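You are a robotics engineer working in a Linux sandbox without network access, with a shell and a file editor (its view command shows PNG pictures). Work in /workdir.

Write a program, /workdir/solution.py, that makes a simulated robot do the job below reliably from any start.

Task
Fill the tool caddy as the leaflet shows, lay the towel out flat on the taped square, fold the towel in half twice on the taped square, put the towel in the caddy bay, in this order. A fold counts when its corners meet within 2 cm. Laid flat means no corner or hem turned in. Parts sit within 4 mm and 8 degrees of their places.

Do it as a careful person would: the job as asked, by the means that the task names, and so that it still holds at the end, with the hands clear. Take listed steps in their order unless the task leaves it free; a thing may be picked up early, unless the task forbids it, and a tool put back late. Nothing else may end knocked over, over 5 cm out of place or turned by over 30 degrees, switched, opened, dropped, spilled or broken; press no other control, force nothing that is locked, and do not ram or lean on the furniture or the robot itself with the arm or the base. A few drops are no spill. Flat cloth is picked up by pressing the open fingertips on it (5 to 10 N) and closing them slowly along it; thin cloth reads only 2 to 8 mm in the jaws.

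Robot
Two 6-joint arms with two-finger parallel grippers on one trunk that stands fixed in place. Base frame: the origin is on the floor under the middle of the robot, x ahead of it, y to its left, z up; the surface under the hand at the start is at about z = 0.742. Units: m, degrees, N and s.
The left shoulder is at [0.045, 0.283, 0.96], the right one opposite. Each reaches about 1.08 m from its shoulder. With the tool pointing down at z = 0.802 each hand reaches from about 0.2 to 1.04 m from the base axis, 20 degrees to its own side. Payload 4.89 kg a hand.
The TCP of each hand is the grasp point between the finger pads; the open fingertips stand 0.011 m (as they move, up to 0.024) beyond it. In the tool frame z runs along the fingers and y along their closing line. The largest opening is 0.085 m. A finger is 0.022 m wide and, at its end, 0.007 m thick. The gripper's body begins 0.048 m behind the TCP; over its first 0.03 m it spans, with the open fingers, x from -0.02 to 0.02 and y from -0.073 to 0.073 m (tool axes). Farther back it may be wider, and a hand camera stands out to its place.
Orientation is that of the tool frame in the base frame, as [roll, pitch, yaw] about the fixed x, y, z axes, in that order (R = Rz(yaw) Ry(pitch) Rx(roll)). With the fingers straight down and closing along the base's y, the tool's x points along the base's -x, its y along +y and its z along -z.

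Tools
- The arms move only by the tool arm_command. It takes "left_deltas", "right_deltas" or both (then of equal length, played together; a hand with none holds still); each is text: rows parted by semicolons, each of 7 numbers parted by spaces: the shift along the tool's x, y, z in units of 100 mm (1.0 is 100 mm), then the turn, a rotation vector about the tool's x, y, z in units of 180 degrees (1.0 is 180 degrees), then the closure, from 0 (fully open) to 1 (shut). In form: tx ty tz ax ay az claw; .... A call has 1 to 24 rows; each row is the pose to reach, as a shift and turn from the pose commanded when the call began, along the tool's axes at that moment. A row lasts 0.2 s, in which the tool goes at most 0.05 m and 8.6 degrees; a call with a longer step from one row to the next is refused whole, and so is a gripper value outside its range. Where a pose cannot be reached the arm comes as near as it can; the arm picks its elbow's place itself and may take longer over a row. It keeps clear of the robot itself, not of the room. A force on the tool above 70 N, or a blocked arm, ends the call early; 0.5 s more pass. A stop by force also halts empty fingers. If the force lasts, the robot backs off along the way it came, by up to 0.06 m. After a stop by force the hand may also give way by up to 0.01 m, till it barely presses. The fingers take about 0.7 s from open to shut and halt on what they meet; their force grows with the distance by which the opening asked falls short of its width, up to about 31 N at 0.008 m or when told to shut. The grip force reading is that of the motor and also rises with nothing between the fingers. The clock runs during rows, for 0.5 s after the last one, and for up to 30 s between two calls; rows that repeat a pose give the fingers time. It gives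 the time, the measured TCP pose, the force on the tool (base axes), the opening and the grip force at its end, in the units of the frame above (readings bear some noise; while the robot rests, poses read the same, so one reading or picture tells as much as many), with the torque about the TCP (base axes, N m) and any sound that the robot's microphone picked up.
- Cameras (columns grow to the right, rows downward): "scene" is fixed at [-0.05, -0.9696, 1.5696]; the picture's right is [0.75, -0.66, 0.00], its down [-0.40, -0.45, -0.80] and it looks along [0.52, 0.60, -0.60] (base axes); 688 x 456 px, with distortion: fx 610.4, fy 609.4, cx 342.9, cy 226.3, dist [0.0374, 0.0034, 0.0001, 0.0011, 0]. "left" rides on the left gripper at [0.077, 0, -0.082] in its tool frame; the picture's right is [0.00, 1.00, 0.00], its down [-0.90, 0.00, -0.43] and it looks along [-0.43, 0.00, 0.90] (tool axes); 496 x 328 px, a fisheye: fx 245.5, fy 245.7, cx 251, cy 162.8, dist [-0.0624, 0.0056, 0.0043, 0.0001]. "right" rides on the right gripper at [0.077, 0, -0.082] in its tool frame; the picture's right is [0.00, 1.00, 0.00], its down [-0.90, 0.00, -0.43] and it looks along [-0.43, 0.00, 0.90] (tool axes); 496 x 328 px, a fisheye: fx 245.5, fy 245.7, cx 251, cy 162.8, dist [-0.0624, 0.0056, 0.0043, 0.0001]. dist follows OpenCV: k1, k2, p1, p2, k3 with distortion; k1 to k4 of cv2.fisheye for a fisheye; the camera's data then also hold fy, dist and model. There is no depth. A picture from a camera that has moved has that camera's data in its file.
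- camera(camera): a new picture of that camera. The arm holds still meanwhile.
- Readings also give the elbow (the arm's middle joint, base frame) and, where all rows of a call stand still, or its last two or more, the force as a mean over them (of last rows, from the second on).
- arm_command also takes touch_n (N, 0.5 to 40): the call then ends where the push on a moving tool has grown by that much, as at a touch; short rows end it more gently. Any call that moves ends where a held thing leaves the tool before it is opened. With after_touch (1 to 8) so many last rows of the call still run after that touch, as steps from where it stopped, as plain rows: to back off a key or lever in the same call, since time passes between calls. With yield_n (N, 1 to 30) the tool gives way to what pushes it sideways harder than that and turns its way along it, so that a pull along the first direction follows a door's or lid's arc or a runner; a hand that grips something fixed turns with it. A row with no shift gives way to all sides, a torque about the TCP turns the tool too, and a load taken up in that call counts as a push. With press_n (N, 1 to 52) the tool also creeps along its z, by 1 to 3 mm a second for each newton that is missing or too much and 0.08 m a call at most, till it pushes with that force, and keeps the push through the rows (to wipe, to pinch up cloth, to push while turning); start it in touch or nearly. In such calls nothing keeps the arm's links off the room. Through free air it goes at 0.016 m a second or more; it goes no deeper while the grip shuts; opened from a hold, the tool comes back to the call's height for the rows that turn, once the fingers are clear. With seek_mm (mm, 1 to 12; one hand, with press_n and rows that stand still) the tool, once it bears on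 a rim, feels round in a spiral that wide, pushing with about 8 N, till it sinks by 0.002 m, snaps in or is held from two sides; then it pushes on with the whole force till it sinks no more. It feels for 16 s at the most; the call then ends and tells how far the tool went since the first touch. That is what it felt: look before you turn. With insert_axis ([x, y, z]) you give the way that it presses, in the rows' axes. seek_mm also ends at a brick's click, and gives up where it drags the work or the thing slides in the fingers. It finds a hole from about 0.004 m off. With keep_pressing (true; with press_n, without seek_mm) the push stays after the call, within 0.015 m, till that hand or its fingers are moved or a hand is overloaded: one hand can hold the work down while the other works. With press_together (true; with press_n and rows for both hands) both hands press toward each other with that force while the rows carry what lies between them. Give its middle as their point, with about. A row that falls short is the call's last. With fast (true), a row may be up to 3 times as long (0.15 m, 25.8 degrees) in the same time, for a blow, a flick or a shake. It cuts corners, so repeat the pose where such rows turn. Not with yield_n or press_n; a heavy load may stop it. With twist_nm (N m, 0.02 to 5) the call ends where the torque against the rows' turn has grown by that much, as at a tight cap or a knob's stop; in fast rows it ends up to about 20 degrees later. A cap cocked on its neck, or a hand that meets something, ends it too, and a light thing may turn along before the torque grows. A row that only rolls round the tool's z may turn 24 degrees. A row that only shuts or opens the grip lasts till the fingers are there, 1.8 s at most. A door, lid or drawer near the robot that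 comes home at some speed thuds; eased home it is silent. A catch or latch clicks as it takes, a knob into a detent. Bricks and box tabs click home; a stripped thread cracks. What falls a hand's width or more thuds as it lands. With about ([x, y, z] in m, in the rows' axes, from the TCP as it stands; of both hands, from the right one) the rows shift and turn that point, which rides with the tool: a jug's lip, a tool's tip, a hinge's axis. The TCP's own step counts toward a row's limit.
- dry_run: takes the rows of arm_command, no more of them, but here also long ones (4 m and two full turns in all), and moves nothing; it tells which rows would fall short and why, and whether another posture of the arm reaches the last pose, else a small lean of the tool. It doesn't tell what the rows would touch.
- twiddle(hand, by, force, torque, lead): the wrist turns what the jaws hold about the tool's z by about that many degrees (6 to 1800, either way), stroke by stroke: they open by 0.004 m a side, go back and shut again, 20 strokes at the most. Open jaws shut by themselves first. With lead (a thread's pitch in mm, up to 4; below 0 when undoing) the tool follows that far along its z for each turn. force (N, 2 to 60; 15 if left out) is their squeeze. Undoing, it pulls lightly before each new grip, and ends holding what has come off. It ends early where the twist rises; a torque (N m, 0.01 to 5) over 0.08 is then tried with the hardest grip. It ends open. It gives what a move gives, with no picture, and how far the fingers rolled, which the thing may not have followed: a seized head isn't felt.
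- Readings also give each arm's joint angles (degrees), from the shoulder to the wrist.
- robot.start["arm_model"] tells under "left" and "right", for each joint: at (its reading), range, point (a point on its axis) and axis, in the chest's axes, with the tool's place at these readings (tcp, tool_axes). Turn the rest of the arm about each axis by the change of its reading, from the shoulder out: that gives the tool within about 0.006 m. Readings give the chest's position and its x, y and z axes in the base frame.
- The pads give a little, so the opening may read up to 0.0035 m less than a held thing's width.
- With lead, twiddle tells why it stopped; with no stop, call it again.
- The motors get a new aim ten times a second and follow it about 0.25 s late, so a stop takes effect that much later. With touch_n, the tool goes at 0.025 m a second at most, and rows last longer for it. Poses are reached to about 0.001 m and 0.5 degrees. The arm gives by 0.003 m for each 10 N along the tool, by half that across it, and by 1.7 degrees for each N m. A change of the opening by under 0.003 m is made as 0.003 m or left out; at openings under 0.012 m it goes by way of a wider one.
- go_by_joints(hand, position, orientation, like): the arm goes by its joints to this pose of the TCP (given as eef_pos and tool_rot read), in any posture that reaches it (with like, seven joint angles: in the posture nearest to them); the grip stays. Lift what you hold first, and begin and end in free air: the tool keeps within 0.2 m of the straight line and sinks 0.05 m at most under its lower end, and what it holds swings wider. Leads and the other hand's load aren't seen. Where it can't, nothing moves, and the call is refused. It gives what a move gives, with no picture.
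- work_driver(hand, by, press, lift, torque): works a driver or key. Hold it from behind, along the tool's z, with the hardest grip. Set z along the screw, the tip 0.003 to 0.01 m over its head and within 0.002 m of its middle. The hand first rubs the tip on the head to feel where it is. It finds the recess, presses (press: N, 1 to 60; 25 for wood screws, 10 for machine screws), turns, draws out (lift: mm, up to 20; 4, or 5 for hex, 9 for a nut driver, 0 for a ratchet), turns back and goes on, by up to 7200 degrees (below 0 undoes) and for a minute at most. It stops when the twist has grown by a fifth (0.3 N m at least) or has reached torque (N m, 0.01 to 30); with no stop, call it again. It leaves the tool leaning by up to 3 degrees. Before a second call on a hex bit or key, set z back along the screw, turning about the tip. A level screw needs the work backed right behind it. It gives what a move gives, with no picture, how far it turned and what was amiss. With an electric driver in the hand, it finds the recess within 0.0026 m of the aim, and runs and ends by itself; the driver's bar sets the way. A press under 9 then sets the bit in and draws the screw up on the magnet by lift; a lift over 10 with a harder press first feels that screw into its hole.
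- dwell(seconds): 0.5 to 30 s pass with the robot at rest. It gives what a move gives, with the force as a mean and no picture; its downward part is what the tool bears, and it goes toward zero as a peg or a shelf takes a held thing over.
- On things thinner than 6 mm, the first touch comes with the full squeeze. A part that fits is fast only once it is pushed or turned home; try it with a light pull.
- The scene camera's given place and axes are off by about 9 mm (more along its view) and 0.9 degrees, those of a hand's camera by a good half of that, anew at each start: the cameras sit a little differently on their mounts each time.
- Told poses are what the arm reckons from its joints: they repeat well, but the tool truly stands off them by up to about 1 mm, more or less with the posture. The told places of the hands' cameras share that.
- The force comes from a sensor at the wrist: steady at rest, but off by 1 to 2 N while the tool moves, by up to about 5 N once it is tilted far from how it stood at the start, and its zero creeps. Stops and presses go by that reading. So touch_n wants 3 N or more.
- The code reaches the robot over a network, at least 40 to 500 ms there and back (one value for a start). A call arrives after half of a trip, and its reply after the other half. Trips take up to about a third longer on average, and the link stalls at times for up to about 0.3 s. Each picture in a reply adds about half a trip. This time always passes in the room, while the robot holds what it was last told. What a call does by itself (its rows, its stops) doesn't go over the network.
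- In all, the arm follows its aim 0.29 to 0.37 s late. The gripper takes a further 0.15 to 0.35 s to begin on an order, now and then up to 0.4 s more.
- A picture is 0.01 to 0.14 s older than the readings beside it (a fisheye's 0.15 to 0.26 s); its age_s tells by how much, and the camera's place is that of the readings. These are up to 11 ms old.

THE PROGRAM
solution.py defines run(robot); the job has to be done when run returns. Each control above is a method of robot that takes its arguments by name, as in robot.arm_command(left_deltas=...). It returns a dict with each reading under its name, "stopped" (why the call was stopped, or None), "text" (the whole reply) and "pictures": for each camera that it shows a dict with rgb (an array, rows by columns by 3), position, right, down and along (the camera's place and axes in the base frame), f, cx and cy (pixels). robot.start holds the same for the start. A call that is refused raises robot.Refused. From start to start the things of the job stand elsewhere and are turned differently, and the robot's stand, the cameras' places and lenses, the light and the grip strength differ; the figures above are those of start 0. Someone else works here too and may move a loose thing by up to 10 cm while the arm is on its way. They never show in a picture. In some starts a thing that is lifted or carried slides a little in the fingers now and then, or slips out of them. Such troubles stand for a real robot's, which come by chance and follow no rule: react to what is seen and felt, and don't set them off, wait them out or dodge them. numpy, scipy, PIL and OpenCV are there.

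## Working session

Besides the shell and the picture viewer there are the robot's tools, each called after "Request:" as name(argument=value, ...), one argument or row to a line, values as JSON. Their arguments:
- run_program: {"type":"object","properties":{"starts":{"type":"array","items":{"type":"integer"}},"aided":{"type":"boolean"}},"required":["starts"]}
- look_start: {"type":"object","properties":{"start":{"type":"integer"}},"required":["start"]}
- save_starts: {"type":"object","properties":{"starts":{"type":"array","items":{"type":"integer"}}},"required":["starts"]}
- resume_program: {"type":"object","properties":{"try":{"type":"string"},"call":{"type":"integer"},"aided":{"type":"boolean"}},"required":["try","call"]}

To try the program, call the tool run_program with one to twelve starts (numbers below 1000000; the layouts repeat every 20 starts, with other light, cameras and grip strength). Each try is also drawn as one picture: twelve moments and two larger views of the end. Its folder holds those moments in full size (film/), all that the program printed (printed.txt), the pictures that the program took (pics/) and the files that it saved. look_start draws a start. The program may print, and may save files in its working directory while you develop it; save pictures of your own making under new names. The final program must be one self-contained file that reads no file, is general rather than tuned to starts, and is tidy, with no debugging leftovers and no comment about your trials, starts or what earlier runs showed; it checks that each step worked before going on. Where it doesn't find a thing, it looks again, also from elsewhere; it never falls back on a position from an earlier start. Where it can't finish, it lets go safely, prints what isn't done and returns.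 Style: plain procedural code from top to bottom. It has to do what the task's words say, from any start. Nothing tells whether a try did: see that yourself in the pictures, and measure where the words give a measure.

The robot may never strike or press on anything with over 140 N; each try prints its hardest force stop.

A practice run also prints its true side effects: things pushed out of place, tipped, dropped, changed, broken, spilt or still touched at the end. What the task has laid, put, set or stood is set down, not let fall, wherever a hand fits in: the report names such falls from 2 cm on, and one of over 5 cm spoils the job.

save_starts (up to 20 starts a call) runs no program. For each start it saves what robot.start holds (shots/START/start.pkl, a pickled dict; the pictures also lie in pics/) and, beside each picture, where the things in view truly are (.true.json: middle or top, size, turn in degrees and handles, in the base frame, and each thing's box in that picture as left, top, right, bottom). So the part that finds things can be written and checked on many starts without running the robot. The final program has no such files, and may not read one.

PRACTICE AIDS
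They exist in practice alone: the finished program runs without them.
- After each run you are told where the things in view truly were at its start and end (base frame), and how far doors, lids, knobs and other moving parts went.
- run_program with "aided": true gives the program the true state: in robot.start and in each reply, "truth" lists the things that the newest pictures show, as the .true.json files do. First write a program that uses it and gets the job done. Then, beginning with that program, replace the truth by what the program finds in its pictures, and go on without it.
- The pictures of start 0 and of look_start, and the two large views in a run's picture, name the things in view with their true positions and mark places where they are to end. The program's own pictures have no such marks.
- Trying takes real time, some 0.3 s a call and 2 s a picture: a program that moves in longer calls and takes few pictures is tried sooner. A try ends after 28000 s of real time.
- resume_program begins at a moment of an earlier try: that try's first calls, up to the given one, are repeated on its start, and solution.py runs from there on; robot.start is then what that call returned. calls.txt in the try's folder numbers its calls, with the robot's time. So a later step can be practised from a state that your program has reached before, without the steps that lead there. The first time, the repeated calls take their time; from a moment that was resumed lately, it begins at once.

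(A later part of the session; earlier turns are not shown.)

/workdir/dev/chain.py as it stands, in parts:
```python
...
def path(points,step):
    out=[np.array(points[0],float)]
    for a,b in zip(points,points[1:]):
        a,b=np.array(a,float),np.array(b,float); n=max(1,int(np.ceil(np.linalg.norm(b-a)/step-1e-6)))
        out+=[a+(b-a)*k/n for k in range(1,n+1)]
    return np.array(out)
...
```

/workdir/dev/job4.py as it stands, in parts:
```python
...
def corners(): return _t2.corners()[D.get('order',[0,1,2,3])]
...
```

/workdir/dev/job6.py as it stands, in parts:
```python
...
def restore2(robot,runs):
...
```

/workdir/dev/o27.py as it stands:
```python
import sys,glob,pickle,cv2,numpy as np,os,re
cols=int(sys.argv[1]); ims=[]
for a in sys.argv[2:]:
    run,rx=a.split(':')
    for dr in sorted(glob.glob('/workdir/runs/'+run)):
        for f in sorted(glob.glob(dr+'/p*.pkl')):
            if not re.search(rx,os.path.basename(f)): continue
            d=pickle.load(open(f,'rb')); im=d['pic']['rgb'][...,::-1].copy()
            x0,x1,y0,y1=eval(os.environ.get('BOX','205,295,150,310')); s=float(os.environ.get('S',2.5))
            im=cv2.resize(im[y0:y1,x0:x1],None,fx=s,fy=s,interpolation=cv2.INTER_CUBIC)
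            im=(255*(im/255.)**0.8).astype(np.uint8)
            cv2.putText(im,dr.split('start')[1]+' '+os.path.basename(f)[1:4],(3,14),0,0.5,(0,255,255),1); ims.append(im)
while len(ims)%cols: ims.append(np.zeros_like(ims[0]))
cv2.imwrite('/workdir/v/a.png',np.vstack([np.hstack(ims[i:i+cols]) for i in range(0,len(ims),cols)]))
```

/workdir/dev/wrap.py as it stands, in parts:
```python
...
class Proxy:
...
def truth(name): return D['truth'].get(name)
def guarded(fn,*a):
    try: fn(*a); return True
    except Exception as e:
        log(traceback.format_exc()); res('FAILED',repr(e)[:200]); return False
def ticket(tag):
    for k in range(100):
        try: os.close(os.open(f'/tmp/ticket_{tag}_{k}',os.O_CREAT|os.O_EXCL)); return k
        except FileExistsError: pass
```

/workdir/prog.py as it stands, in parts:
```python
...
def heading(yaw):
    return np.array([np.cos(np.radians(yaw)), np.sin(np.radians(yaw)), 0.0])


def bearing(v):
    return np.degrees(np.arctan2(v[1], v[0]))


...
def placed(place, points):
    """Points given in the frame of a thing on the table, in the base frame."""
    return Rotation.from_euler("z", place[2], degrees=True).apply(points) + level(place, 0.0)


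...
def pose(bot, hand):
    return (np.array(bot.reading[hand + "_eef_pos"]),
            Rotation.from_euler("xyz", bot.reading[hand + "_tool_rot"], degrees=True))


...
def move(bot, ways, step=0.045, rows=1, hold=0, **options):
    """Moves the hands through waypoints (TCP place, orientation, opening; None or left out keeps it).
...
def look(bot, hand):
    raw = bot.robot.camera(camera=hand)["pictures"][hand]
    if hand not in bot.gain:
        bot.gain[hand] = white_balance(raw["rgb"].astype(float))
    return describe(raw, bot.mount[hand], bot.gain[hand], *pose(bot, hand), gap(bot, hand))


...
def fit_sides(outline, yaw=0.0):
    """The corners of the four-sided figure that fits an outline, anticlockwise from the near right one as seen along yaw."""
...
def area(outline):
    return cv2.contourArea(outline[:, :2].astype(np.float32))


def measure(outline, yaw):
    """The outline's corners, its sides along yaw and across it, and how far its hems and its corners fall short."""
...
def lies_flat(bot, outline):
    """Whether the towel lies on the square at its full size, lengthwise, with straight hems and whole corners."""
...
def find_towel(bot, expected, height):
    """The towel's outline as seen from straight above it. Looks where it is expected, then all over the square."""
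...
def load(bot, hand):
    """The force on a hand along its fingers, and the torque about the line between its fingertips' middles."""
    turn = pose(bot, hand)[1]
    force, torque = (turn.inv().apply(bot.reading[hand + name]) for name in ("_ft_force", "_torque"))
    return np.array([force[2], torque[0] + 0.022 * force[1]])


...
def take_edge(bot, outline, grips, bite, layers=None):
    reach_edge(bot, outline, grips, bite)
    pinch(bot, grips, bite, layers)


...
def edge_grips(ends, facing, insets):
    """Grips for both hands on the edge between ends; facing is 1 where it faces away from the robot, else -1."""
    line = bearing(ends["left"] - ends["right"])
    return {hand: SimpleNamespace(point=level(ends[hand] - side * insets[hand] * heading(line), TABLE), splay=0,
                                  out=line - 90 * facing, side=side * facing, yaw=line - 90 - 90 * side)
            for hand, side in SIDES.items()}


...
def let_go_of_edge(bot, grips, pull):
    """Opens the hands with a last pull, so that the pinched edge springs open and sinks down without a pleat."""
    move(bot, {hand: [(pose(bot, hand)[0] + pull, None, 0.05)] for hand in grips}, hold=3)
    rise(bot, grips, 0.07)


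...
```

```bash
cd /workdir/dev; cat > o36.py <<'E'
import glob,re,sys,numpy as np,itertools
rows=[]
for dd in sorted(sum((glob.glob('/workdir/runs/%s_*'%a) for a in sys.argv[1:]),[])):
    s=int(dd.split('start')[1]); R=open(dd+'/res.txt').read().split('\n')
    if s%20==2 or any('0.051' in l for l in R): continue
    g=lambda tag:[np.array([eval(m) for m in re.findall(r'\[-?\d+,-?\d+,-?\d+\]',l)[:3]],float) for l in R if l.strip().startswith(tag)]
    t,b=g('TWICE'),g('BAY')
    if len(t)!=1 or not b or abs(b[0]).max()>32: continue
    rows.append((t[0],b[0],dd[-12:]))
print(len(rows)); T=np.array([r[0] for r in rows]); B=np.array([r[1] for r in rows])
print('twice',T.mean(0).round(1).tolist(),T.std(0).round(1).tolist()); print('change',(B-T).mean(0).round(1).tolist(),(B-T).std(0).round(1).tolist())
def S(K,z): K=np.r_[[[0,0,z]],K]; return max(np.linalg.norm(a-b) for a,b in itertools.combinations(K,2))
for ds in (0,-2,-4,-6,-8):
    out=[]
    for da in (0,-2,-4,-6):
        d=np.array([[ds,0,0],[da,0,0],[ds+da,0,0]])
        st=np.array([S(t+d,1) for t in T]); sb=np.array([S(t+d+c,5) for t in T for c in B-T])
        out.append('%4.1f %2.0f%% | %4.1f %2.0f%%'%(st.mean(),100*(st>20).mean(),sb.mean(),100*(sb>20).mean()))
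    print(ds,'    '.join(out))
E
python3 o36.py 059 065 071; python3 o36.py 071; grep -n "slant" -B3 -A2 ../runs/071_start502/log.txt | head -8 | cut -c1-110;  grep -n "slant" ../runs/071_start522/log.txt | cut -c1-110
```

```text
21
twice [[4.9, 1.0, 2.2], [7.9, -1.0, 8.6], [3.8, 0.9, 12.3]] [[1.9, 2.5, 0.7], [3.8, 3.3, 1.5], [4.6, 4.1, 1.0]]
change [[6.1, 6.2, 3.5], [4.7, 3.3, -0.8], [7.2, 0.1, -1.8]] [[5.1, 3.6, 0.8], [6.0, 4.8, 1.8], [6.1, 4.5, 2.4]]
0 13.6  0% | 18.0 34%    13.2  0% | 17.4 28%    13.3  0% | 17.1 27%    14.0  5% | 17.2 26%
-2 13.3  0% | 17.4 29%    13.0  0% | 16.7 24%    13.3  0% | 16.5 22%    14.1  5% | 16.5 22%
-4 13.3  0% | 17.1 27%    13.2  0% | 16.4 21%    13.6  0% | 16.1 20%    14.5  5% | 16.1 19%
-6 13.7  0% | 17.2 25%    13.9  0% | 16.4 20%    14.4  5% | 16.1 18%    15.2  5% | 16.0 18%
-8 14.9  0% | 17.6 26%    15.0  5% | 16.8 20%    15.6  5% | 16.3 19%    16.4 10% | 16.2 18%
9
twice [[4.8, 1.2, 2.1], [8.3, -1.3, 8.3], [3.6, 1.1, 12.3]] [[1.5, 2.3, 0.7], [3.3, 3.1, 1.1], [4.1, 3.6, 1.3]]
change [[9.1, 6.1, 3.7], [4.3, 2.9, -0.1], [6.1, -1.4, -0.6]] [[3.3, 4.0, 0.7], [6.2, 4.8, 1.9], [6.5, 4.8, 2.9]]
0 13.8  0% | 18.7 36%    13.1  0% | 18.5 36%    12.9  0% | 18.7 42%    13.6 11% | 19.3 46%
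-2 13.4  0% | 18.2 31%    12.9  0% | 17.9 30%    12.9  0% | 18.1 35%    13.7 11% | 18.7 37%
-4 13.3  0% | 17.9 28%    13.0  0% | 17.6 30%    13.3  0% | 17.8 33%    14.1 11% | 18.2 36%
-6 13.9  0% | 17.9 26%    13.8  0% | 17.6 27%    14.3 11% | 17.6 31%    15.0 11% | 18.0 33%
-8 15.4  0% | 18.1 25%    15.3 11% | 17.8 26%    15.6 11% | 17.7 30%    16.3 11% | 17.9 32%
57- 58   96.4  313 spyv               l [0.5352,0.292,1.1265] F[0.4,0.2,-1.3] gap 0.0853 g0  
58- 59   pic 19 left look
59- 60  100.4  320 near_corner_curls  l [0.5847,0.2763,0.7947] F[-0.2,1.5,-0.3] gap 0.0200 g0  
60: 61   pic 20 left slant
61-## lay z[2,13,1,10] open 0.97 top 13 a1.049 hem32 drawn hem32 g[29,36] curl1 ->spread
62- 62  101.9  325 hover              l [0.5842,0.2763,0.8658] F[-0.2,0.8,-1.2] gap 0.0200 g0 | r [0.3995,-0.3
60: 61   pic 20 left slant
```

```bash
cd /workdir; cat >> dev/job6.py <<'E'
def last_outline(bot,rx):
    d=pickle.load(open(sorted(glob.glob('/workdir/runs/%s/p*%s*.pkl'%(bot.source,rx)))[0],'rb'))
def uncurl_test(bot,inset,bite,side=False,n=2):
    mid=np.array(truth('towel')['centre']); D['tag']='look'; o=find_towel(bot,placed(bot.square,[0.022,0.03,TABLE]),0.48); bot.lays=1
    for _ in range(n):
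        q=fit_sides(o); G={'left':edge_grips({"left":q[3],"right":q[0]},-1,dict.fromkeys(HANDS,inset))['left']}
        if side:
            a=bearing(q[2]-q[3]); G={'left':SimpleNamespace(point=q[3]+inset*heading(a),out=a+90,yaw=a,side=1,splay=0)}
        P.take_edge(bot,o,G,bite,1); g=gap(bot,'left'); D['tag']='jaw'; look(bot,'left'); z1=corners()[1][2]-TABLE
        move(bot,{'left':[(pose(bot,'left')[0]+0.02*Z,)]},step=0.01,hold=1)
        let_go_of_edge(bot,G,0.025*heading(G['left'].out))
        D['tag']='look'; o=find_towel(bot,q.mean(0),0.48); m=measure(o,0); K=corners()
        print('g%d zheld %d'%(1e4*g,1000*z1),'z',mm(K[:,2]-TABLE),'c1',mm((K[1]-q[3])[:2]),'blunt %.1f dent %.1f a%.3f'%(1000*m.blunt,1000*m.dent,P.area(o)/np.prod(TOWEL)),P.lies_flat(bot,o))
        if K[1][2]-TABLE<0.005: break
    return o
E
cat > solution.py <<'E'
import sys; sys.path.insert(0,'/workdir/dev')
from job6 import *
def go(robot):
    k=ticket('ai'); bot=restore2(robot,'071*'); v=[(0.026,0.033,False),(0.016,0.033,False),(0.026,0.033,True)][k%3]; print(bot.source,v)
    uncurl_test(bot,*v)
def run(robot): guarded(go,Proxy(robot))
E
python3 -c "import solution"
```

```text
(no output)
```

Request:
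resume_program(
  try="071_start502",
  call=61,
  aided=true,
)

```text
start 502: the program ran to its end; ended at 140 s after 22 calls; force stops 0; side effects: gk towel is still touched; picture: runs/072_start502/film.png
truly, at the start (base frame, m): tool caddy middle [0.447, -0.068, 0.756], turned -161.0 degrees; agate mortar middle [0.327, -0.325, 0.761], turned -90.0 degrees; brass sieve middle [0.4, -0.325, 0.76], turned -90.0 degrees; agate pestle middle [0.458, -0.325, 0.783], turned -90.0 degrees; powder brush middle [0.509, -0.325, 0.797], turned -90.0 degrees; micro spatula middle [0.56, -0.325, 0.802], turned -90.0 degrees; towel middle [0.4, 0.183, 0.759], its own corners [[0.331, 0.112, 0.743], [0.33, 0.197, 0.762], [0.423, 0.341, 0.743], [0.489, 0.111, 0.764]], 33% lying open; taped square top [0.5, 0.26, 0.742], turned -90.0 degrees; caddy bay top [0.435, -0.034, 0.746], turned -161.0 degrees; grinding kit leaflet middle [0.755, -0.2, 0.875], turned -98.0 degrees; white drying tray middle [0.44, -0.325, 0.754], turned -90.0 degrees
truly, at the end (base frame, m): tool caddy middle [0.447, -0.068, 0.756], turned -161.0 degrees; agate mortar middle [0.327, -0.325, 0.761], turned -90.0 degrees; brass sieve middle [0.4, -0.325, 0.76], turned -90.0 degrees; agate pestle middle [0.458, -0.325, 0.783], turned -90.0 degrees; powder brush middle [0.509, -0.325, 0.797], turned -90.0 degrees; micro spatula middle [0.56, -0.325, 0.802], turned -90.0 degrees; towel middle [0.503, 0.279, 0.743], its own corners [[0.331, 0.122, 0.744], [0.343, 0.397, 0.755], [0.673, 0.437, 0.743], [0.683, 0.142, 0.752]], 99% lying open; taped square top [0.5, 0.26, 0.742], turned -90.0 degrees; caddy bay top [0.435, -0.034, 0.746], turned -161.0 degrees; white drying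 tray middle [0.44, -0.325, 0.754], turned -90.0 degrees; grinding kit leaflet middle [0.755, -0.2, 0.875], turned -98.0 degrees
071_start502 (0.026, 0.033, False)
g28 zheld 27 z [2,23,1,10] c1 [-9,-15] blunt 5.5 dent 3.6 a1.057 True
```

Request:
resume_program(
  try="071_start502",
  call=61,
  aided=true,
)

```text
start 502: the program ran to its end; ended at 145 s after 28 calls; force stops 0; side effects: none; picture: runs/073_start502/film.png
truly, at the start (base frame, m): tool caddy middle [0.447, -0.068, 0.756], turned -161.0 degrees; agate mortar middle [0.327, -0.325, 0.761], turned -90.0 degrees; brass sieve middle [0.4, -0.325, 0.76], turned -90.0 degrees; agate pestle middle [0.458, -0.325, 0.783], turned -90.0 degrees; powder brush middle [0.509, -0.325, 0.797], turned -90.0 degrees; micro spatula middle [0.56, -0.325, 0.802], turned -90.0 degrees; towel middle [0.4, 0.183, 0.759], its own corners [[0.331, 0.112, 0.743], [0.33, 0.197, 0.762], [0.423, 0.341, 0.743], [0.489, 0.111, 0.764]], 33% lying open; taped square top [0.5, 0.26, 0.742], turned -90.0 degrees; caddy bay top [0.435, -0.034, 0.746], turned -161.0 degrees; grinding kit leaflet middle [0.755, -0.2, 0.875], turned -98.0 degrees; white drying tray middle [0.44, -0.325, 0.754], turned -90.0 degrees
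truly, at the end (base frame, m): tool caddy middle [0.447, -0.068, 0.756], turned -161.0 degrees; agate mortar middle [0.327, -0.325, 0.761], turned -90.0 degrees; brass sieve middle [0.4, -0.325, 0.76], turned -90.0 degrees; agate pestle middle [0.458, -0.325, 0.783], turned -90.0 degrees; powder brush middle [0.509, -0.325, 0.797], turned -90.0 degrees; micro spatula middle [0.56, -0.325, 0.802], turned -90.0 degrees; towel middle [0.508, 0.278, 0.743], its own corners [[0.335, 0.122, 0.744], [0.331, 0.409, 0.758], [0.681, 0.433, 0.743], [0.687, 0.138, 0.752]], 100% lying open; taped square top [0.5, 0.26, 0.742], turned -90.0 degrees; caddy bay top [0.435, -0.034, 0.746], turned -161.0 degrees; white drying tray middle [0.44, -0.325, 0.754], turned -90.0 degrees; grinding kit leaflet middle [0.755, -0.2, 0.875], turned -98.0 degrees
071_start502 (0.016, 0.033, False)
g23 zheld 25 z [2,16,1,10] c1 [-6,-9] blunt 5.0 dent 4.2 a1.060 True
g460 zheld 16 z [2,16,1,10] c1 [8,-8] blunt 4.9 dent 3.5 a1.059 True
```

Request:
resume_program(
  try="071_start502",
  call=61,
  aided=true,
)

```text
start 502: the program ran to its end; ended at 145 s after 28 calls; force stops 0; side effects: none; picture: runs/074_start502/film.png
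truly, at the start (base frame, m): tool caddy middle [0.447, -0.068, 0.756], turned -161.0 degrees; agate mortar middle [0.327, -0.325, 0.761], turned -90.0 degrees; brass sieve middle [0.4, -0.325, 0.76], turned -90.0 degrees; agate pestle middle [0.458, -0.325, 0.783], turned -90.0 degrees; powder brush middle [0.509, -0.325, 0.797], turned -90.0 degrees; micro spatula middle [0.56, -0.325, 0.802], turned -90.0 degrees; towel middle [0.4, 0.183, 0.759], its own corners [[0.331, 0.112, 0.743], [0.33, 0.197, 0.762], [0.423, 0.341, 0.743], [0.489, 0.111, 0.764]], 33% lying open; taped square top [0.5, 0.26, 0.742], turned -90.0 degrees; caddy bay top [0.435, -0.034, 0.746], turned -161.0 degrees; grinding kit leaflet middle [0.755, -0.2, 0.875], turned -98.0 degrees; white drying tray middle [0.44, -0.325, 0.754], turned -90.0 degrees
truly, at the end (base frame, m): tool caddy middle [0.447, -0.068, 0.756], turned -161.0 degrees; agate mortar middle [0.327, -0.325, 0.761], turned -90.0 degrees; brass sieve middle [0.4, -0.325, 0.76], turned -90.0 degrees; agate pestle middle [0.458, -0.325, 0.783], turned -90.0 degrees; powder brush middle [0.509, -0.325, 0.797], turned -90.0 degrees; micro spatula middle [0.56, -0.325, 0.802], turned -90.0 degrees; towel middle [0.507, 0.283, 0.743], its own corners [[0.324, 0.138, 0.744], [0.34, 0.429, 0.756], [0.688, 0.427, 0.743], [0.677, 0.132, 0.752]], 100% lying open; taped square top [0.5, 0.26, 0.742], turned -90.0 degrees; caddy bay top [0.435, -0.034, 0.746], turned -161.0 degrees; white drying tray middle [0.44, -0.325, 0.754], turned -90.0 degrees; grinding kit leaflet middle [0.755, -0.2, 0.875], turned -98.0 degrees
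071_start502 (0.026, 0.033, True)
g31 zheld 21 z [2,16,1,10] c1 [5,-1] blunt 5.6 dent 3.9 a1.062 True
g21 zheld 22 z [2,14,1,10] c1 [5,9] blunt 6.0 dent 5.6 a1.056 True
```

```bash
cd /workdir; cat runs/07[234]*/res.txt; cd dev; BOX=150,350,60,260 S=1.6 python3 o27.py 4 '07[234]*:jaw'
```

```text
FAILED Spoiled('the fingers closed without the towel')
```

View /workdir/v/a.png

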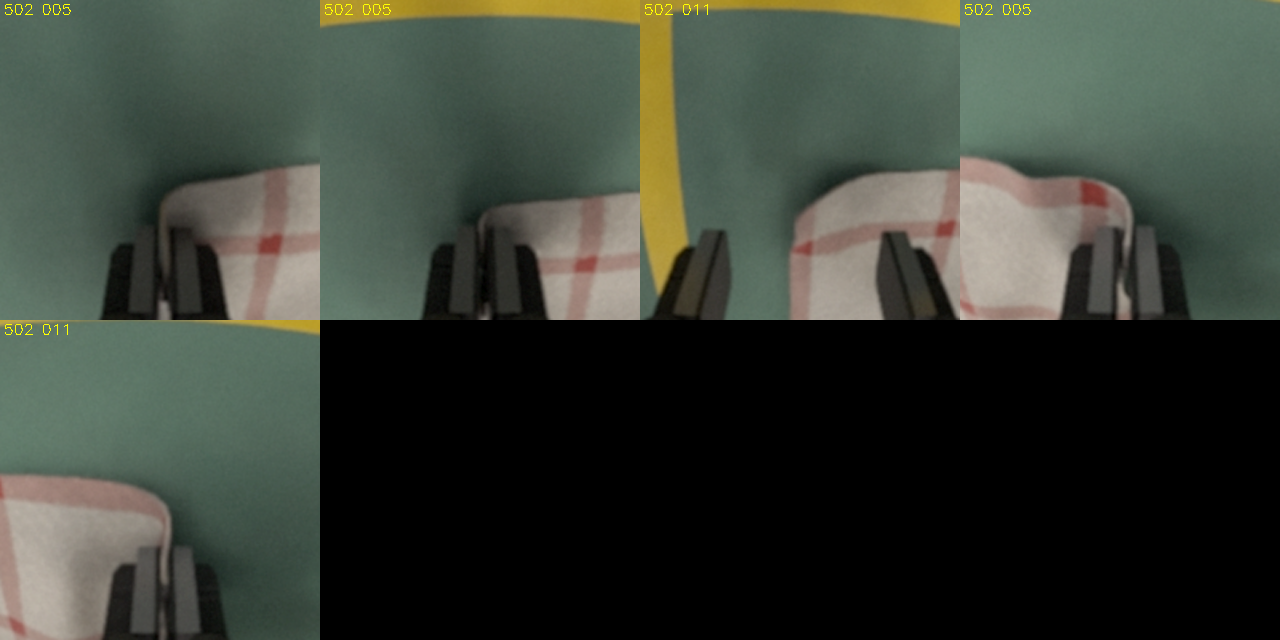

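```bash
cd /workdir; wc -l prog.py; sed -n 945,1400p prog.py
```

```text
1353 prog.py
        outline = view_towel(bot, middle, first_height)
        for _ in range(3):
            if outline is None:
                break
            seen = (outline.min(axis=0) + outline.max(axis=0)) / 2
            if np.linalg.norm((seen - middle)[:2]) < 0.035:
                return outline
            middle, outline = seen, view_towel(bot, seen, max(height, 1.5 * np.sqrt(area(outline))))
    raise Unfinished("the towel was not found")


# ---------------------------------------------------------------- handling cloth

def tips(hand, point, yaw, opening=0.0, both=False, splay=0.0):
    """The waypoint that has the fingertips on either side of point, leaned no more than the reach demands.

    With both, the hand leans only in the way that keeps both fingertips at one height.
    With splay, it leans that much toward its camera's side to begin with.
    """
    def stretch(turn):
        return arm_stretch(hand, point - 0.022 * turn.apply(Z), turn)

    axis = heading(yaw + 90) if both else heading(bearing(point - SHOULDERS[hand]) + 90)
    for angle in range(46):
        turn = min((Rotation.from_rotvec(side * angle * axis, degrees=True) * down(yaw, splay) for side in (1, -1)), key=stretch)
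        if stretch(turn) < 0.80:
            break
    low = 0.011 * abs(turn.apply(X)[2]) + (opening / 2 + 0.007) * abs(turn.apply(Y)[2])
    return point - finger_length(opening) * turn.apply(Z) + low * Z, turn, opening


def fingertips(bot, hand):
    tcp, turn = pose(bot, hand)
    return tcp + finger_length(gap(bot, hand)) * turn.apply(Z)


def rise(bot, hands, height):
    """Lifts the hands straight up till their fingertips are that far over the table."""
    ways = {}
    for hand in hands:
        tcp, turn = pose(bot, hand)
        tcp[2] = max(tcp[2], TABLE + height + 0.024)
        ways[hand] = [(tcp, turn)]
    travel(bot, ways, step=0.03)


def load(bot, hand):
    """The force on a hand along its fingers, and the torque about the line between its fingertips' middles."""
    turn = pose(bot, hand)[1]
    force, torque = (turn.inv().apply(bot.reading[hand + name]) for name in ("_ft_force", "_torque"))
    return np.array([force[2], torque[0] + 0.022 * force[1]])


def press_evenly(bot, hands, span):
    """Presses the open fingertips down, rolling each hand until both of them bear."""
    idle = {hand: load(bot, hand) for hand in hands}
    rolls = dict.fromkeys(hands, 0.0)
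    for _ in range(7):
        move(bot, {hand: [(None, pose(bot, hand)[1] * Rotation.from_euler("x", rolls[hand], degrees=True))]
                   for hand in hands}, hold=2, press_n=PRESS)
        for hand in hands:
            force, torque = load(bot, hand) - idle[hand]
            uneven = np.clip(torque / (max(-force, 4.0) * span / 2), -1, 1)
            if abs(uneven) < 0.5:
                rolls[hand] = 0.0
            else:
                rolls[hand] = np.clip(2 * rolls[hand], -1.6, 1.6) if uneven * rolls[hand] > 0 else 0.4 * uneven
        if not any(rolls.values()):
            return


def pinch_spot(grip, bite):
    """The point between the open fingertips for pinching an edge, and their opening."""
    opening = bite + 0.016
    return grip.point - (bite - opening / 2) * heading(grip.out), opening


def hover(bot, grips, bite):
    """Brings the open fingers over the edge points to be pinched."""
    rise(bot, grips, 0.10)
    ways = {}
    for hand, grip in grips.items():
        point, opening = pinch_spot(grip, bite)
        above = tips(hand, level(point, 0.90 if hand == "right" else 0.85), grip.yaw, opening, False, grip.splay)
        halfway = (pose(bot, hand)[0] + above[0]) / 2, down(nearest(grip.yaw, -90 * SIDES[hand]) / 2 + 20 * (hand == "right"))
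        ways[hand] = [halfway, above, tips(hand, point + 0.05 * Z, grip.yaw, opening, True, grip.splay)]
    travel(bot, ways, hold=2)


def touch_down(bot, grips, bite, thickness):
    """Lowers the hovering fingers to either side of an edge, rolled so that the inner one is thickness higher."""
    ways = {}
    for hand, grip in grips.items():
        point, opening = pinch_spot(grip, bite)
        roll = Rotation.from_rotvec(thickness / (opening + 0.007) * heading(grip.out + 90))
        way = [tips(hand, point + z * Z, grip.yaw, opening, True, grip.splay) for z in (0.03, 0.012, 0.005, 0.003)]
        ways[hand] = [(p, roll * turn) for p, turn, _ in way]
    move(bot, ways, hold=3)


def pinch(bot, grips, bite, layers):
    """Presses the hovering fingers on both sides of an edge of so many layers (None: unknown) and closes them.

    The finger on the cloth keeps its place, and the hand rolls so that the other one stays down on the table.
    """
    opening, press = bite + 0.016, 9 if layers == 4 else PRESS
    touch_down(bot, grips, bite, 0.0006 + 0.0007 * (layers or 1))
    if layers is None:
        press_evenly(bot, grips, opening + 0.007)
    else:
        move(bot, {hand: [()] for hand in grips}, rows=5, press_n=press)
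    widths, ways = np.linspace(opening, 0.02, int((opening - 0.02) / 0.0033) + 1), {hand: [] for hand in grips}
    for hand, grip in grips.items():
        tcp, turn = pose(bot, hand)
        for reached, asked in zip([*widths, 0.008], [*widths[1:], 0.0, 0.0]):
            roll = 0.85 * turn.apply(Y)[2] * (1 - (opening + 0.007) / (max(reached, 0.02) + 0.007))
            ways[hand].append((tcp - (opening - reached) / 2 * heading(grip.out), turn * Rotation.from_rotvec(roll * X), asked))
    move(bot, ways, hold=3, press_n=press)
    bot.reading = bot.robot.dwell(seconds=1.0)
    if min(gap(bot, hand) for hand in grips) < 0.0007:
        raise Spoiled("the fingers closed without the towel")


def reach_edge(bot, outline, grips, bite):
    """Brings the fingers over the towel's edge and makes sure that it has not been moved meanwhile."""
    hover(bot, grips, bite)
    if not all(still_there(bot, hand, outline, grip.point) for hand, grip in grips.items()):
        raise Spoiled("the towel is not where it was seen")


def take_edge(bot, outline, grips, bite, layers=None):
    reach_edge(bot, outline, grips, bite)
    pinch(bot, grips, bite, layers)


def carry(bot, ways, **how):
    """A move with the towel in the hands, which has to keep it there."""
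    move(bot, ways, **how)
    if bot.reading["stopped"] and "touch_n" not in how or min(gap(bot, hand) for hand in ways) < 0.0007:
        raise Spoiled("the towel slipped from the fingers")


def edge_grips(ends, facing, insets):
    """Grips for both hands on the edge between ends; facing is 1 where it faces away from the robot, else -1."""
    line = bearing(ends["left"] - ends["right"])
    return {hand: SimpleNamespace(point=level(ends[hand] - side * insets[hand] * heading(line), TABLE), splay=0,
                                  out=line - 90 * facing, side=side * facing, yaw=line - 90 - 90 * side)
            for hand, side in SIDES.items()}


def held_width(bot):
    return np.linalg.norm(fingertips(bot, "left") - fingertips(bot, "right"))


def hold_poses(grips, stations):
    """Waypoints for the hands that hold one edge. A station is (its middle, the bearing of its outside, their distance)."""
    return {hand: [tips(hand, middle + grip.side * width / 2 * heading(out + 90), grip.yaw + out - grip.out, splay=grip.splay)
                   for middle, out, width in stations] for hand, grip in grips.items()}


def let_go_of_edge(bot, grips, pull):
    """Opens the hands with a last pull, so that the pinched edge springs open and sinks down without a pleat."""
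    move(bot, {hand: [(pose(bot, hand)[0] + pull, None, 0.05)] for hand in grips}, hold=3)
    rise(bot, grips, 0.07)


def pat(bot, grips, edge, out, width, ahead, backs=(0.03, 0.016)):
    """Pats the ridge that a pinch has left flat with the closed fingers, toward the edge, whose middle is given."""
    for back in backs:
        move(bot, hold_poses(grips, [(edge - back * ahead + 0.05 * Z, out, width)]), step=0.025, hold=3)
        move(bot, hold_poses(grips, [(edge + (0.003 - back) * ahead + 0.010 * Z, out, width)]), step=0.01, hold=2)
        move(bot, {hand: [(pose(bot, hand)[0] + 0.003 * ahead,)] for hand in grips}, rows=3, hold=3, press_n=PRESS)
        rise(bot, grips, 0.05)


def set_down(bot):
    """Lays what the hands still hold of the towel down on the square, trailing it, and lifts them clear."""
    hands = [hand for hand in HANDS if bot.opening[hand] == 0]
    if any(gap(bot, hand) > 0.0005 for hand in hands):
        held = np.mean([fingertips(bot, hand) for hand in hands], axis=0)
        way = [level(held, TABLE + 0.025)]
        if held[2] > TABLE + 0.09:
            way = placed(bot.square, [(-0.12, 0, held[2]), (0.10, 0, TABLE + 0.025)])
        move(bot, {hand: [(pose(bot, hand)[0] + point - held,) for point in way] for hand in hands}, step=0.03)
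        move(bot, {hand: [(None, None, 0.05)] for hand in hands}, hold=3)
    rise(bot, HANDS, 0.10)


# ---------------------------------------------------------------- the towel's steps
# Each returns where the towel should lie afterwards, and from how high it is to be looked at.

def draw_out(bot, outline, hem, hands):
    """Drags ends of a hem outward under a fingertip each, from beneath the fold that lies on them."""
    reach_edge(bot, outline, hem.grips, 0.009)
    grips = {hand: hem.grips[hand] for hand in hands}
    touch_down(bot, grips, 0.009, 0.0)
    move(bot, {hand: [()] for hand in grips}, rows=4, press_n=4)
    move(bot, {hand: [(pose(bot, hand)[0] + 0.045 * heading(grip.out),)] for hand, grip in grips.items()},
         step=0.005, press_n=4)
    rise(bot, HANDS, 0.07)
    return outline.mean(axis=0) + 0.02 * X, 0.38


def lay_down(bot, grips, facing, width):
    """Hangs the towel from the hem that both hands hold, pulls that taut and lays the towel on the square.

    It comes down in one shallow sweep, so that the free hem trails behind and cannot turn under.
    """
    middle, ahead = placed(bot.square, [np.clip(0.56 - bot.square[0], -0.015, 0.022), 0.03, TABLE]), facing * X

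    def stations(width, *steps):
        points = np.array([middle + forward * ahead + height * Z for forward, height in steps])
        points[:, 0] = points[:, 0].clip(0.27, 0.87)
        return hold_poses(grips, [(point, 90 - 90 * facing, width) for point in points])

    bot.folds, bot.lays, bot.favoured = 0, bot.lays + 1, -facing
    carry(bot, stations(width - 0.025, (-0.235, 0.36)), step=0.04, hold=1)
    carry(bot, stations(TOWEL[0] - 2 * INSET, (-0.235, 0.36)), step=0.002, touch_n=3)
    width = held_width(bot) - 0.005
    carry(bot, stations(width, (-0.235, 0.335)), step=0.015, hold=1)
    carry(bot, stations(width, (-0.13, 0.31), (-0.03, 0.23), (0.03, 0.16), (0.055, 0.14)), step=0.14, hold=3, fast=True)
    carry(bot, stations(width, (0.118, 0.06), (0.133, 0.025)), step=0.025)
    let_go_of_edge(bot, grips, 0.025 * ahead)
    return middle, 0.48


def lay_out(bot, outline, hem):
    """Takes the towel by a hem and lays it out. A small bite takes only the top layer of a towel that is folded."""
    take_edge(bot, outline, hem.grips, 0.022 if bot.folds else BITE)
    carry(bot, {hand: [(pose(bot, hand)[0] + 0.06 * Z,)] for hand in HANDS}, step=0.03)
    return lay_down(bot, hem.grips, hem.facing, hem.length - 2 * INSET)


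def spread(bot, outline):
    """One step toward a flat towel: frees the ends of a heap's best hem if they look covered, or else lays it out."""
    hem = find_hem(bot, outline)
    covered = [hand for hand in HANDS if hem.ends[hand].score < 0.59]
    try:
        if covered and not bot.lays and not bot.drawn_out:
            bot.drawn_out = True
            return draw_out(bot, outline, hem, covered)
        return lay_out(bot, outline, hem)
    except Blocked:
        bot.blocked.append(hem.points)
        raise


def folding_spot(bot):
    """Where the once folded towel is to lie: on the square, in easy reach and clear of the caddy."""
    x, y = bot.square[:2]
    rim = placed(bot.caddy, rectangle(CADDY_SIZE, 0.0)[0] + CADDY_MIDDLE * X)[:, 1].max()
    return np.array([np.clip(0.58, x - 0.025, x + 0.035), np.clip(rim + 0.21, y - 0.035, y + 0.035), TABLE])


def sight_free_hem(bot, middle, out):
    """The middle of the hem that lies on the table ahead of the hands, its outside's bearing, and whether it is whole."""
    half = {hand: side * TOWEL[1] / 2 * heading(out + 90) for hand, side in SIDES.items()}
    ends = {hand: sight_corner(bot, hand, middle + half[hand], out - 135 * side) for hand, side in SIDES.items()}
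    if ends["left"] is None or ends["right"] is None:
        return next((ends[hand] - half[hand] for hand in HANDS if ends[hand] is not None), middle), out, False
    return (ends["left"] + ends["right"]) / 2, bearing(ends["left"] - ends["right"]) - 90, True


def fold_first(bot, outline):
    """Lifts the flat towel by its far hem, lays its lower half down backward and brings the hem onto the free one."""
    corners = fit_sides(outline)
    grips = edge_grips({"left": corners[2], "right": corners[1]}, 1, dict.fromkeys(HANDS, 0.038))
    take_edge(bot, outline, grips, 0.030, 1)
    width, held = held_width(bot) + 0.002, level((fingertips(bot, "left") + fingertips(bot, "right")) / 2, TABLE)
    first, out = grips["left"].out, SPINE - 90
    spot = folding_spot(bot) + 0.075 * heading(out) + 0.01 * heading(SPINE)

    def stations(point, out, *steps):
        return [(point + ahead * heading(out) + height * Z, out, width) for ahead, height in steps]

    way = (stations(held, first, (-0.01, 0.07), (-0.115, 0.275)) + stations(spot, (first + out) / 2, (0, 0.375))
           + stations(spot, out, (0.07, 0.375)))
    carry(bot, hold_poses(grips, way), step=0.035, hold=3)
    carry(bot, hold_poses(grips, stations(spot, out, (0.07, 0.335))), step=0.02, hold=1)
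    carry(bot, hold_poses(grips, stations(spot, out, (-0.045, 0.285), (-0.125, 0.245), (-0.24, 0.14))), step=0.025, hold=3)
    hem, out, whole = sight_free_hem(bot, spot, out)
    carry(bot, hold_poses(grips, stations(hem, out, (-0.15, 0.12))), step=0.02, hold=3)
    hem, out, whole_now = sight_free_hem(bot, hem, out)
    if not whole and not whole_now and bot.lays < 5:
        # A free corner has turned under. Laying the towel out again, and then once more by that hem, takes its curl out.
        way = stations(hem, out, (-0.07, 0.375)) + stations(spot, out / 2, (-0.1, 0.375))
        carry(bot, hold_poses(grips, way), step=0.035)
        bot.least_lays = bot.lays + 2
        return lay_down(bot, grips, 1, width)
    hem = hem + 0.008 * heading(out + 90)
    carry(bot, hold_poses(grips, stations(hem, out + 2.5, (-0.105, 0.087), (-0.078, 0.05), (-0.043, 0.025))), step=0.015)
    let_go_of_edge(bot, grips, 0.025 * heading(out))
    bot.folds = 1
    pat(bot, grips, hem, out, TOWEL[1] - 0.05, heading(out))
    return hem - TOWEL[0] / 4 * heading(out), 0.35


def fold_second(bot, outline):
    """Turns the near end of the once folded towel over onto its far end. If a layer stays behind, it puts the other back."""
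    corners, bite = fit_sides(outline, SPINE), BITE + DEEPER * bot.misses
    grips = edge_grips({"left": corners[3], "right": corners[0]}, -1, {"left": 0.030, "right": 0.046})
    # The left hand leans away from the right one, as far as the trunk leaves room.
    grips["left"].splay = np.interp(np.linalg.norm((grips["left"].point - SHOULDERS["left"])[:2]), (0.325, 0.36), (12, 20))
    take_edge(bot, outline, grips, bite, 2)
    ahead, width = unit(corners[1] - corners[0]), held_width(bot)
    across, out = np.cross(Z, ahead), bearing(-ahead)
    held = level((fingertips(bot, "left") + fingertips(bot, "right")) / 2, TABLE)
    radius = np.linalg.norm(corners[1] - corners[0]) / 2 - 0.010 - (BITE + bite) / 2
    fold = (corners[0] + corners[1]) / 2 + (held - corners[0]) @ across * across
    arc = [(fold - radius * np.cos(a) * ahead + max(0.9 * radius * np.sin(a), 0.016) * Z, out, width)
           for a in np.radians(np.arange(20, 181, 20))]
    if gap(bot, "right") < DOUBT and bot.misses < 2:
        carry(bot, hold_poses(grips, arc[:2]), step=0.02, hold=3)
        if cloth_share(bot, "right", corners[0] + 0.012 * ahead + 0.042 * across, out, (0.010, 0.03)) > 0.25:
            carry(bot, hold_poses(grips, [arc[0], (held + 0.025 * Z, out, width)]), step=0.015, hold=2)
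            let_go_of_edge(bot, grips, -0.02 * ahead)
            pat(bot, grips, corners[0] + TOWEL[0] / 4 * across, out, 0.125, -ahead)
            bot.misses += 1
            return corners.mean(axis=0), 0.35
        arc = arc[2:]
    carry(bot, hold_poses(grips, arc), step=0.02, hold=1)
    move(bot, {hand: [(None, None, 0.04)] for hand in HANDS}, hold=3)
    move(bot, {hand: [(pose(bot, hand)[0] + 0.04 * ahead,)] for hand in HANDS}, step=0.01)
    rise(bot, HANDS, 0.06)
    bot.folds, bot.misses = 2, 0
    pat(bot, grips, corners[1] + 0.08 * across, out, 0.12, ahead)
    return corners.mean(axis=0) + TOWEL[1] / 4 * ahead, 0.30


def put_down_stack(bot, grips, end, out):
    """Lowers the held edge of the folded towel to the point end, lets go and pats it flat up to its corners."""
    carry(bot, hold_poses(grips, [(end + 0.025 * Z, out, 0)]), step=0.015, hold=2)
    let_go_of_edge(bot, grips, 0.02 * heading(out))
    edge = end + (STACK_BITE + 0.01) * heading(out) - 0.055 * heading(out + 90)
    pat(bot, grips, edge, out, 0, heading(out), (0.016, 0.03))


def stow(bot, outline):
    """Lifts the folded towel by its four hems and lays it into the bay. If one stays behind, it puts the others back."""
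    follow_caddy(bot)
    corners, inset, bite = fit_sides(outline, SPINE), 0.075, min(STACK_BITE + DEEPER * bot.misses, OPEN - 0.016)
    first, out = bearing(corners[2] - corners[1]) - 90, nearest(bot.caddy[2], 0, 90)
    point = corners[1] + inset * heading(first + 90)
    grips = {"left": SimpleNamespace(point=point, out=first, yaw=first - 90, side=0, splay=0)}
    take_edge(bot, outline, grips, bite, 4)
    tip, back, ahead, hang = fingertips(bot, "left"), -heading(first), heading(out), TOWEL[1] / 2 - bite
    way = tip + 0.04 * Z + 0.01 * back, tip + 0.07 * Z + 0.035 * back
    carry(bot, hold_poses(grips, [(point, first, 0) for point in way]), step=0.02, hold=3)
    if cloth_share(bot, "left", corners[1] + 0.035 * back + 0.017 * heading(first + 90), first, (0.016, 0.016)) > 0.55:
        put_down_stack(bot, grips, level(tip, TABLE), first)
        bot.misses += 1
        return corners.mean(axis=0), 0.30
    bay = placed(bot.caddy, [BAY_MIDDLE, 0, BAY_FLOOR]) - (TOWEL[0] / 4 - inset) * heading(out + 90)
    foot, lifted = bay - TOWEL[1] / 4 * ahead, tip + hang * (Z + 0.6 * back)
    way = (lifted, first, 0), (lifted + 0.07 * Z, first, 0), (foot + (hang + 0.07) * Z, out, 0)
    carry(bot, hold_poses(grips, way), step=0.025, hold=3)
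    way = foot + (hang + 0.01) * Z, foot + hang * (0.55 * ahead + 0.75 * Z)
    carry(bot, hold_poses(grips, [(point, out, 0) for point in way]), step=0.015)
    put_down_stack(bot, grips, foot + hang * ahead, out)
    return None if lies_in_bay(bot) else (bot.square, 0.46)


def next_step(bot, outline):
    """The step that the towel is ready for."""
    if bot.folds == 2 and is_folded(outline, 2):
        return stow, 4
    if bot.folds >= 1 and is_folded(outline, 1):
        return fold_second, 3
    if bot.lays < bot.least_lays or not lies_flat(bot, outline) or bot.lays == 1 and near_corner_curls(bot, outline):
        return spread, 1
    return fold_first, 2


def put_towel_away(bot):
    """Takes the towel through its steps. A look after each one decides whether to go on or to go back."""
    calibrate_left(bot)
    view = placed(bot.square, [-0.07, -0.06, TABLE]), 0.35
    for _ in range(14):
        outline = find_towel(bot, *view)
        step, bot.done = next_step(bot, outline)
        try:
            view = step(bot, outline)
        except (Spoiled, Blocked) as trouble:
            print("Looking at the towel again: %s." % trouble)
            set_down(bot)
            view = bot.square, 0.46
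        if view is None:
            return
    raise Unfinished("the towel would not come right")


def start(robot):
    """What is known so far."""
    return SimpleNamespace(robot=robot, reading=robot.start, gain={}, opening=dict.fromkeys(HANDS, OPEN),
                           mount={hand: np.zeros(6) for hand in HANDS}, done=0,
                           drawn_out=False, lays=0, least_lays=0, favoured=1, blocked=[], folds=0, misses=0)


def run(robot):
    bot = start(robot)
    try:
        fill_caddy(bot)
        bot.done = 1
        put_towel_away(bot)
        print("The caddy is filled, and the towel lies in its bay, folded twice.")
    except (Unfinished, robot.Refused) as trouble:
        print("Stopped because %s. Not done: %s." % (trouble, "; ".join(JOB[bot.done:])))
        if any(bot.opening[hand] == 0 for hand in HANDS) and bot.done:
            set_down(bot)
```

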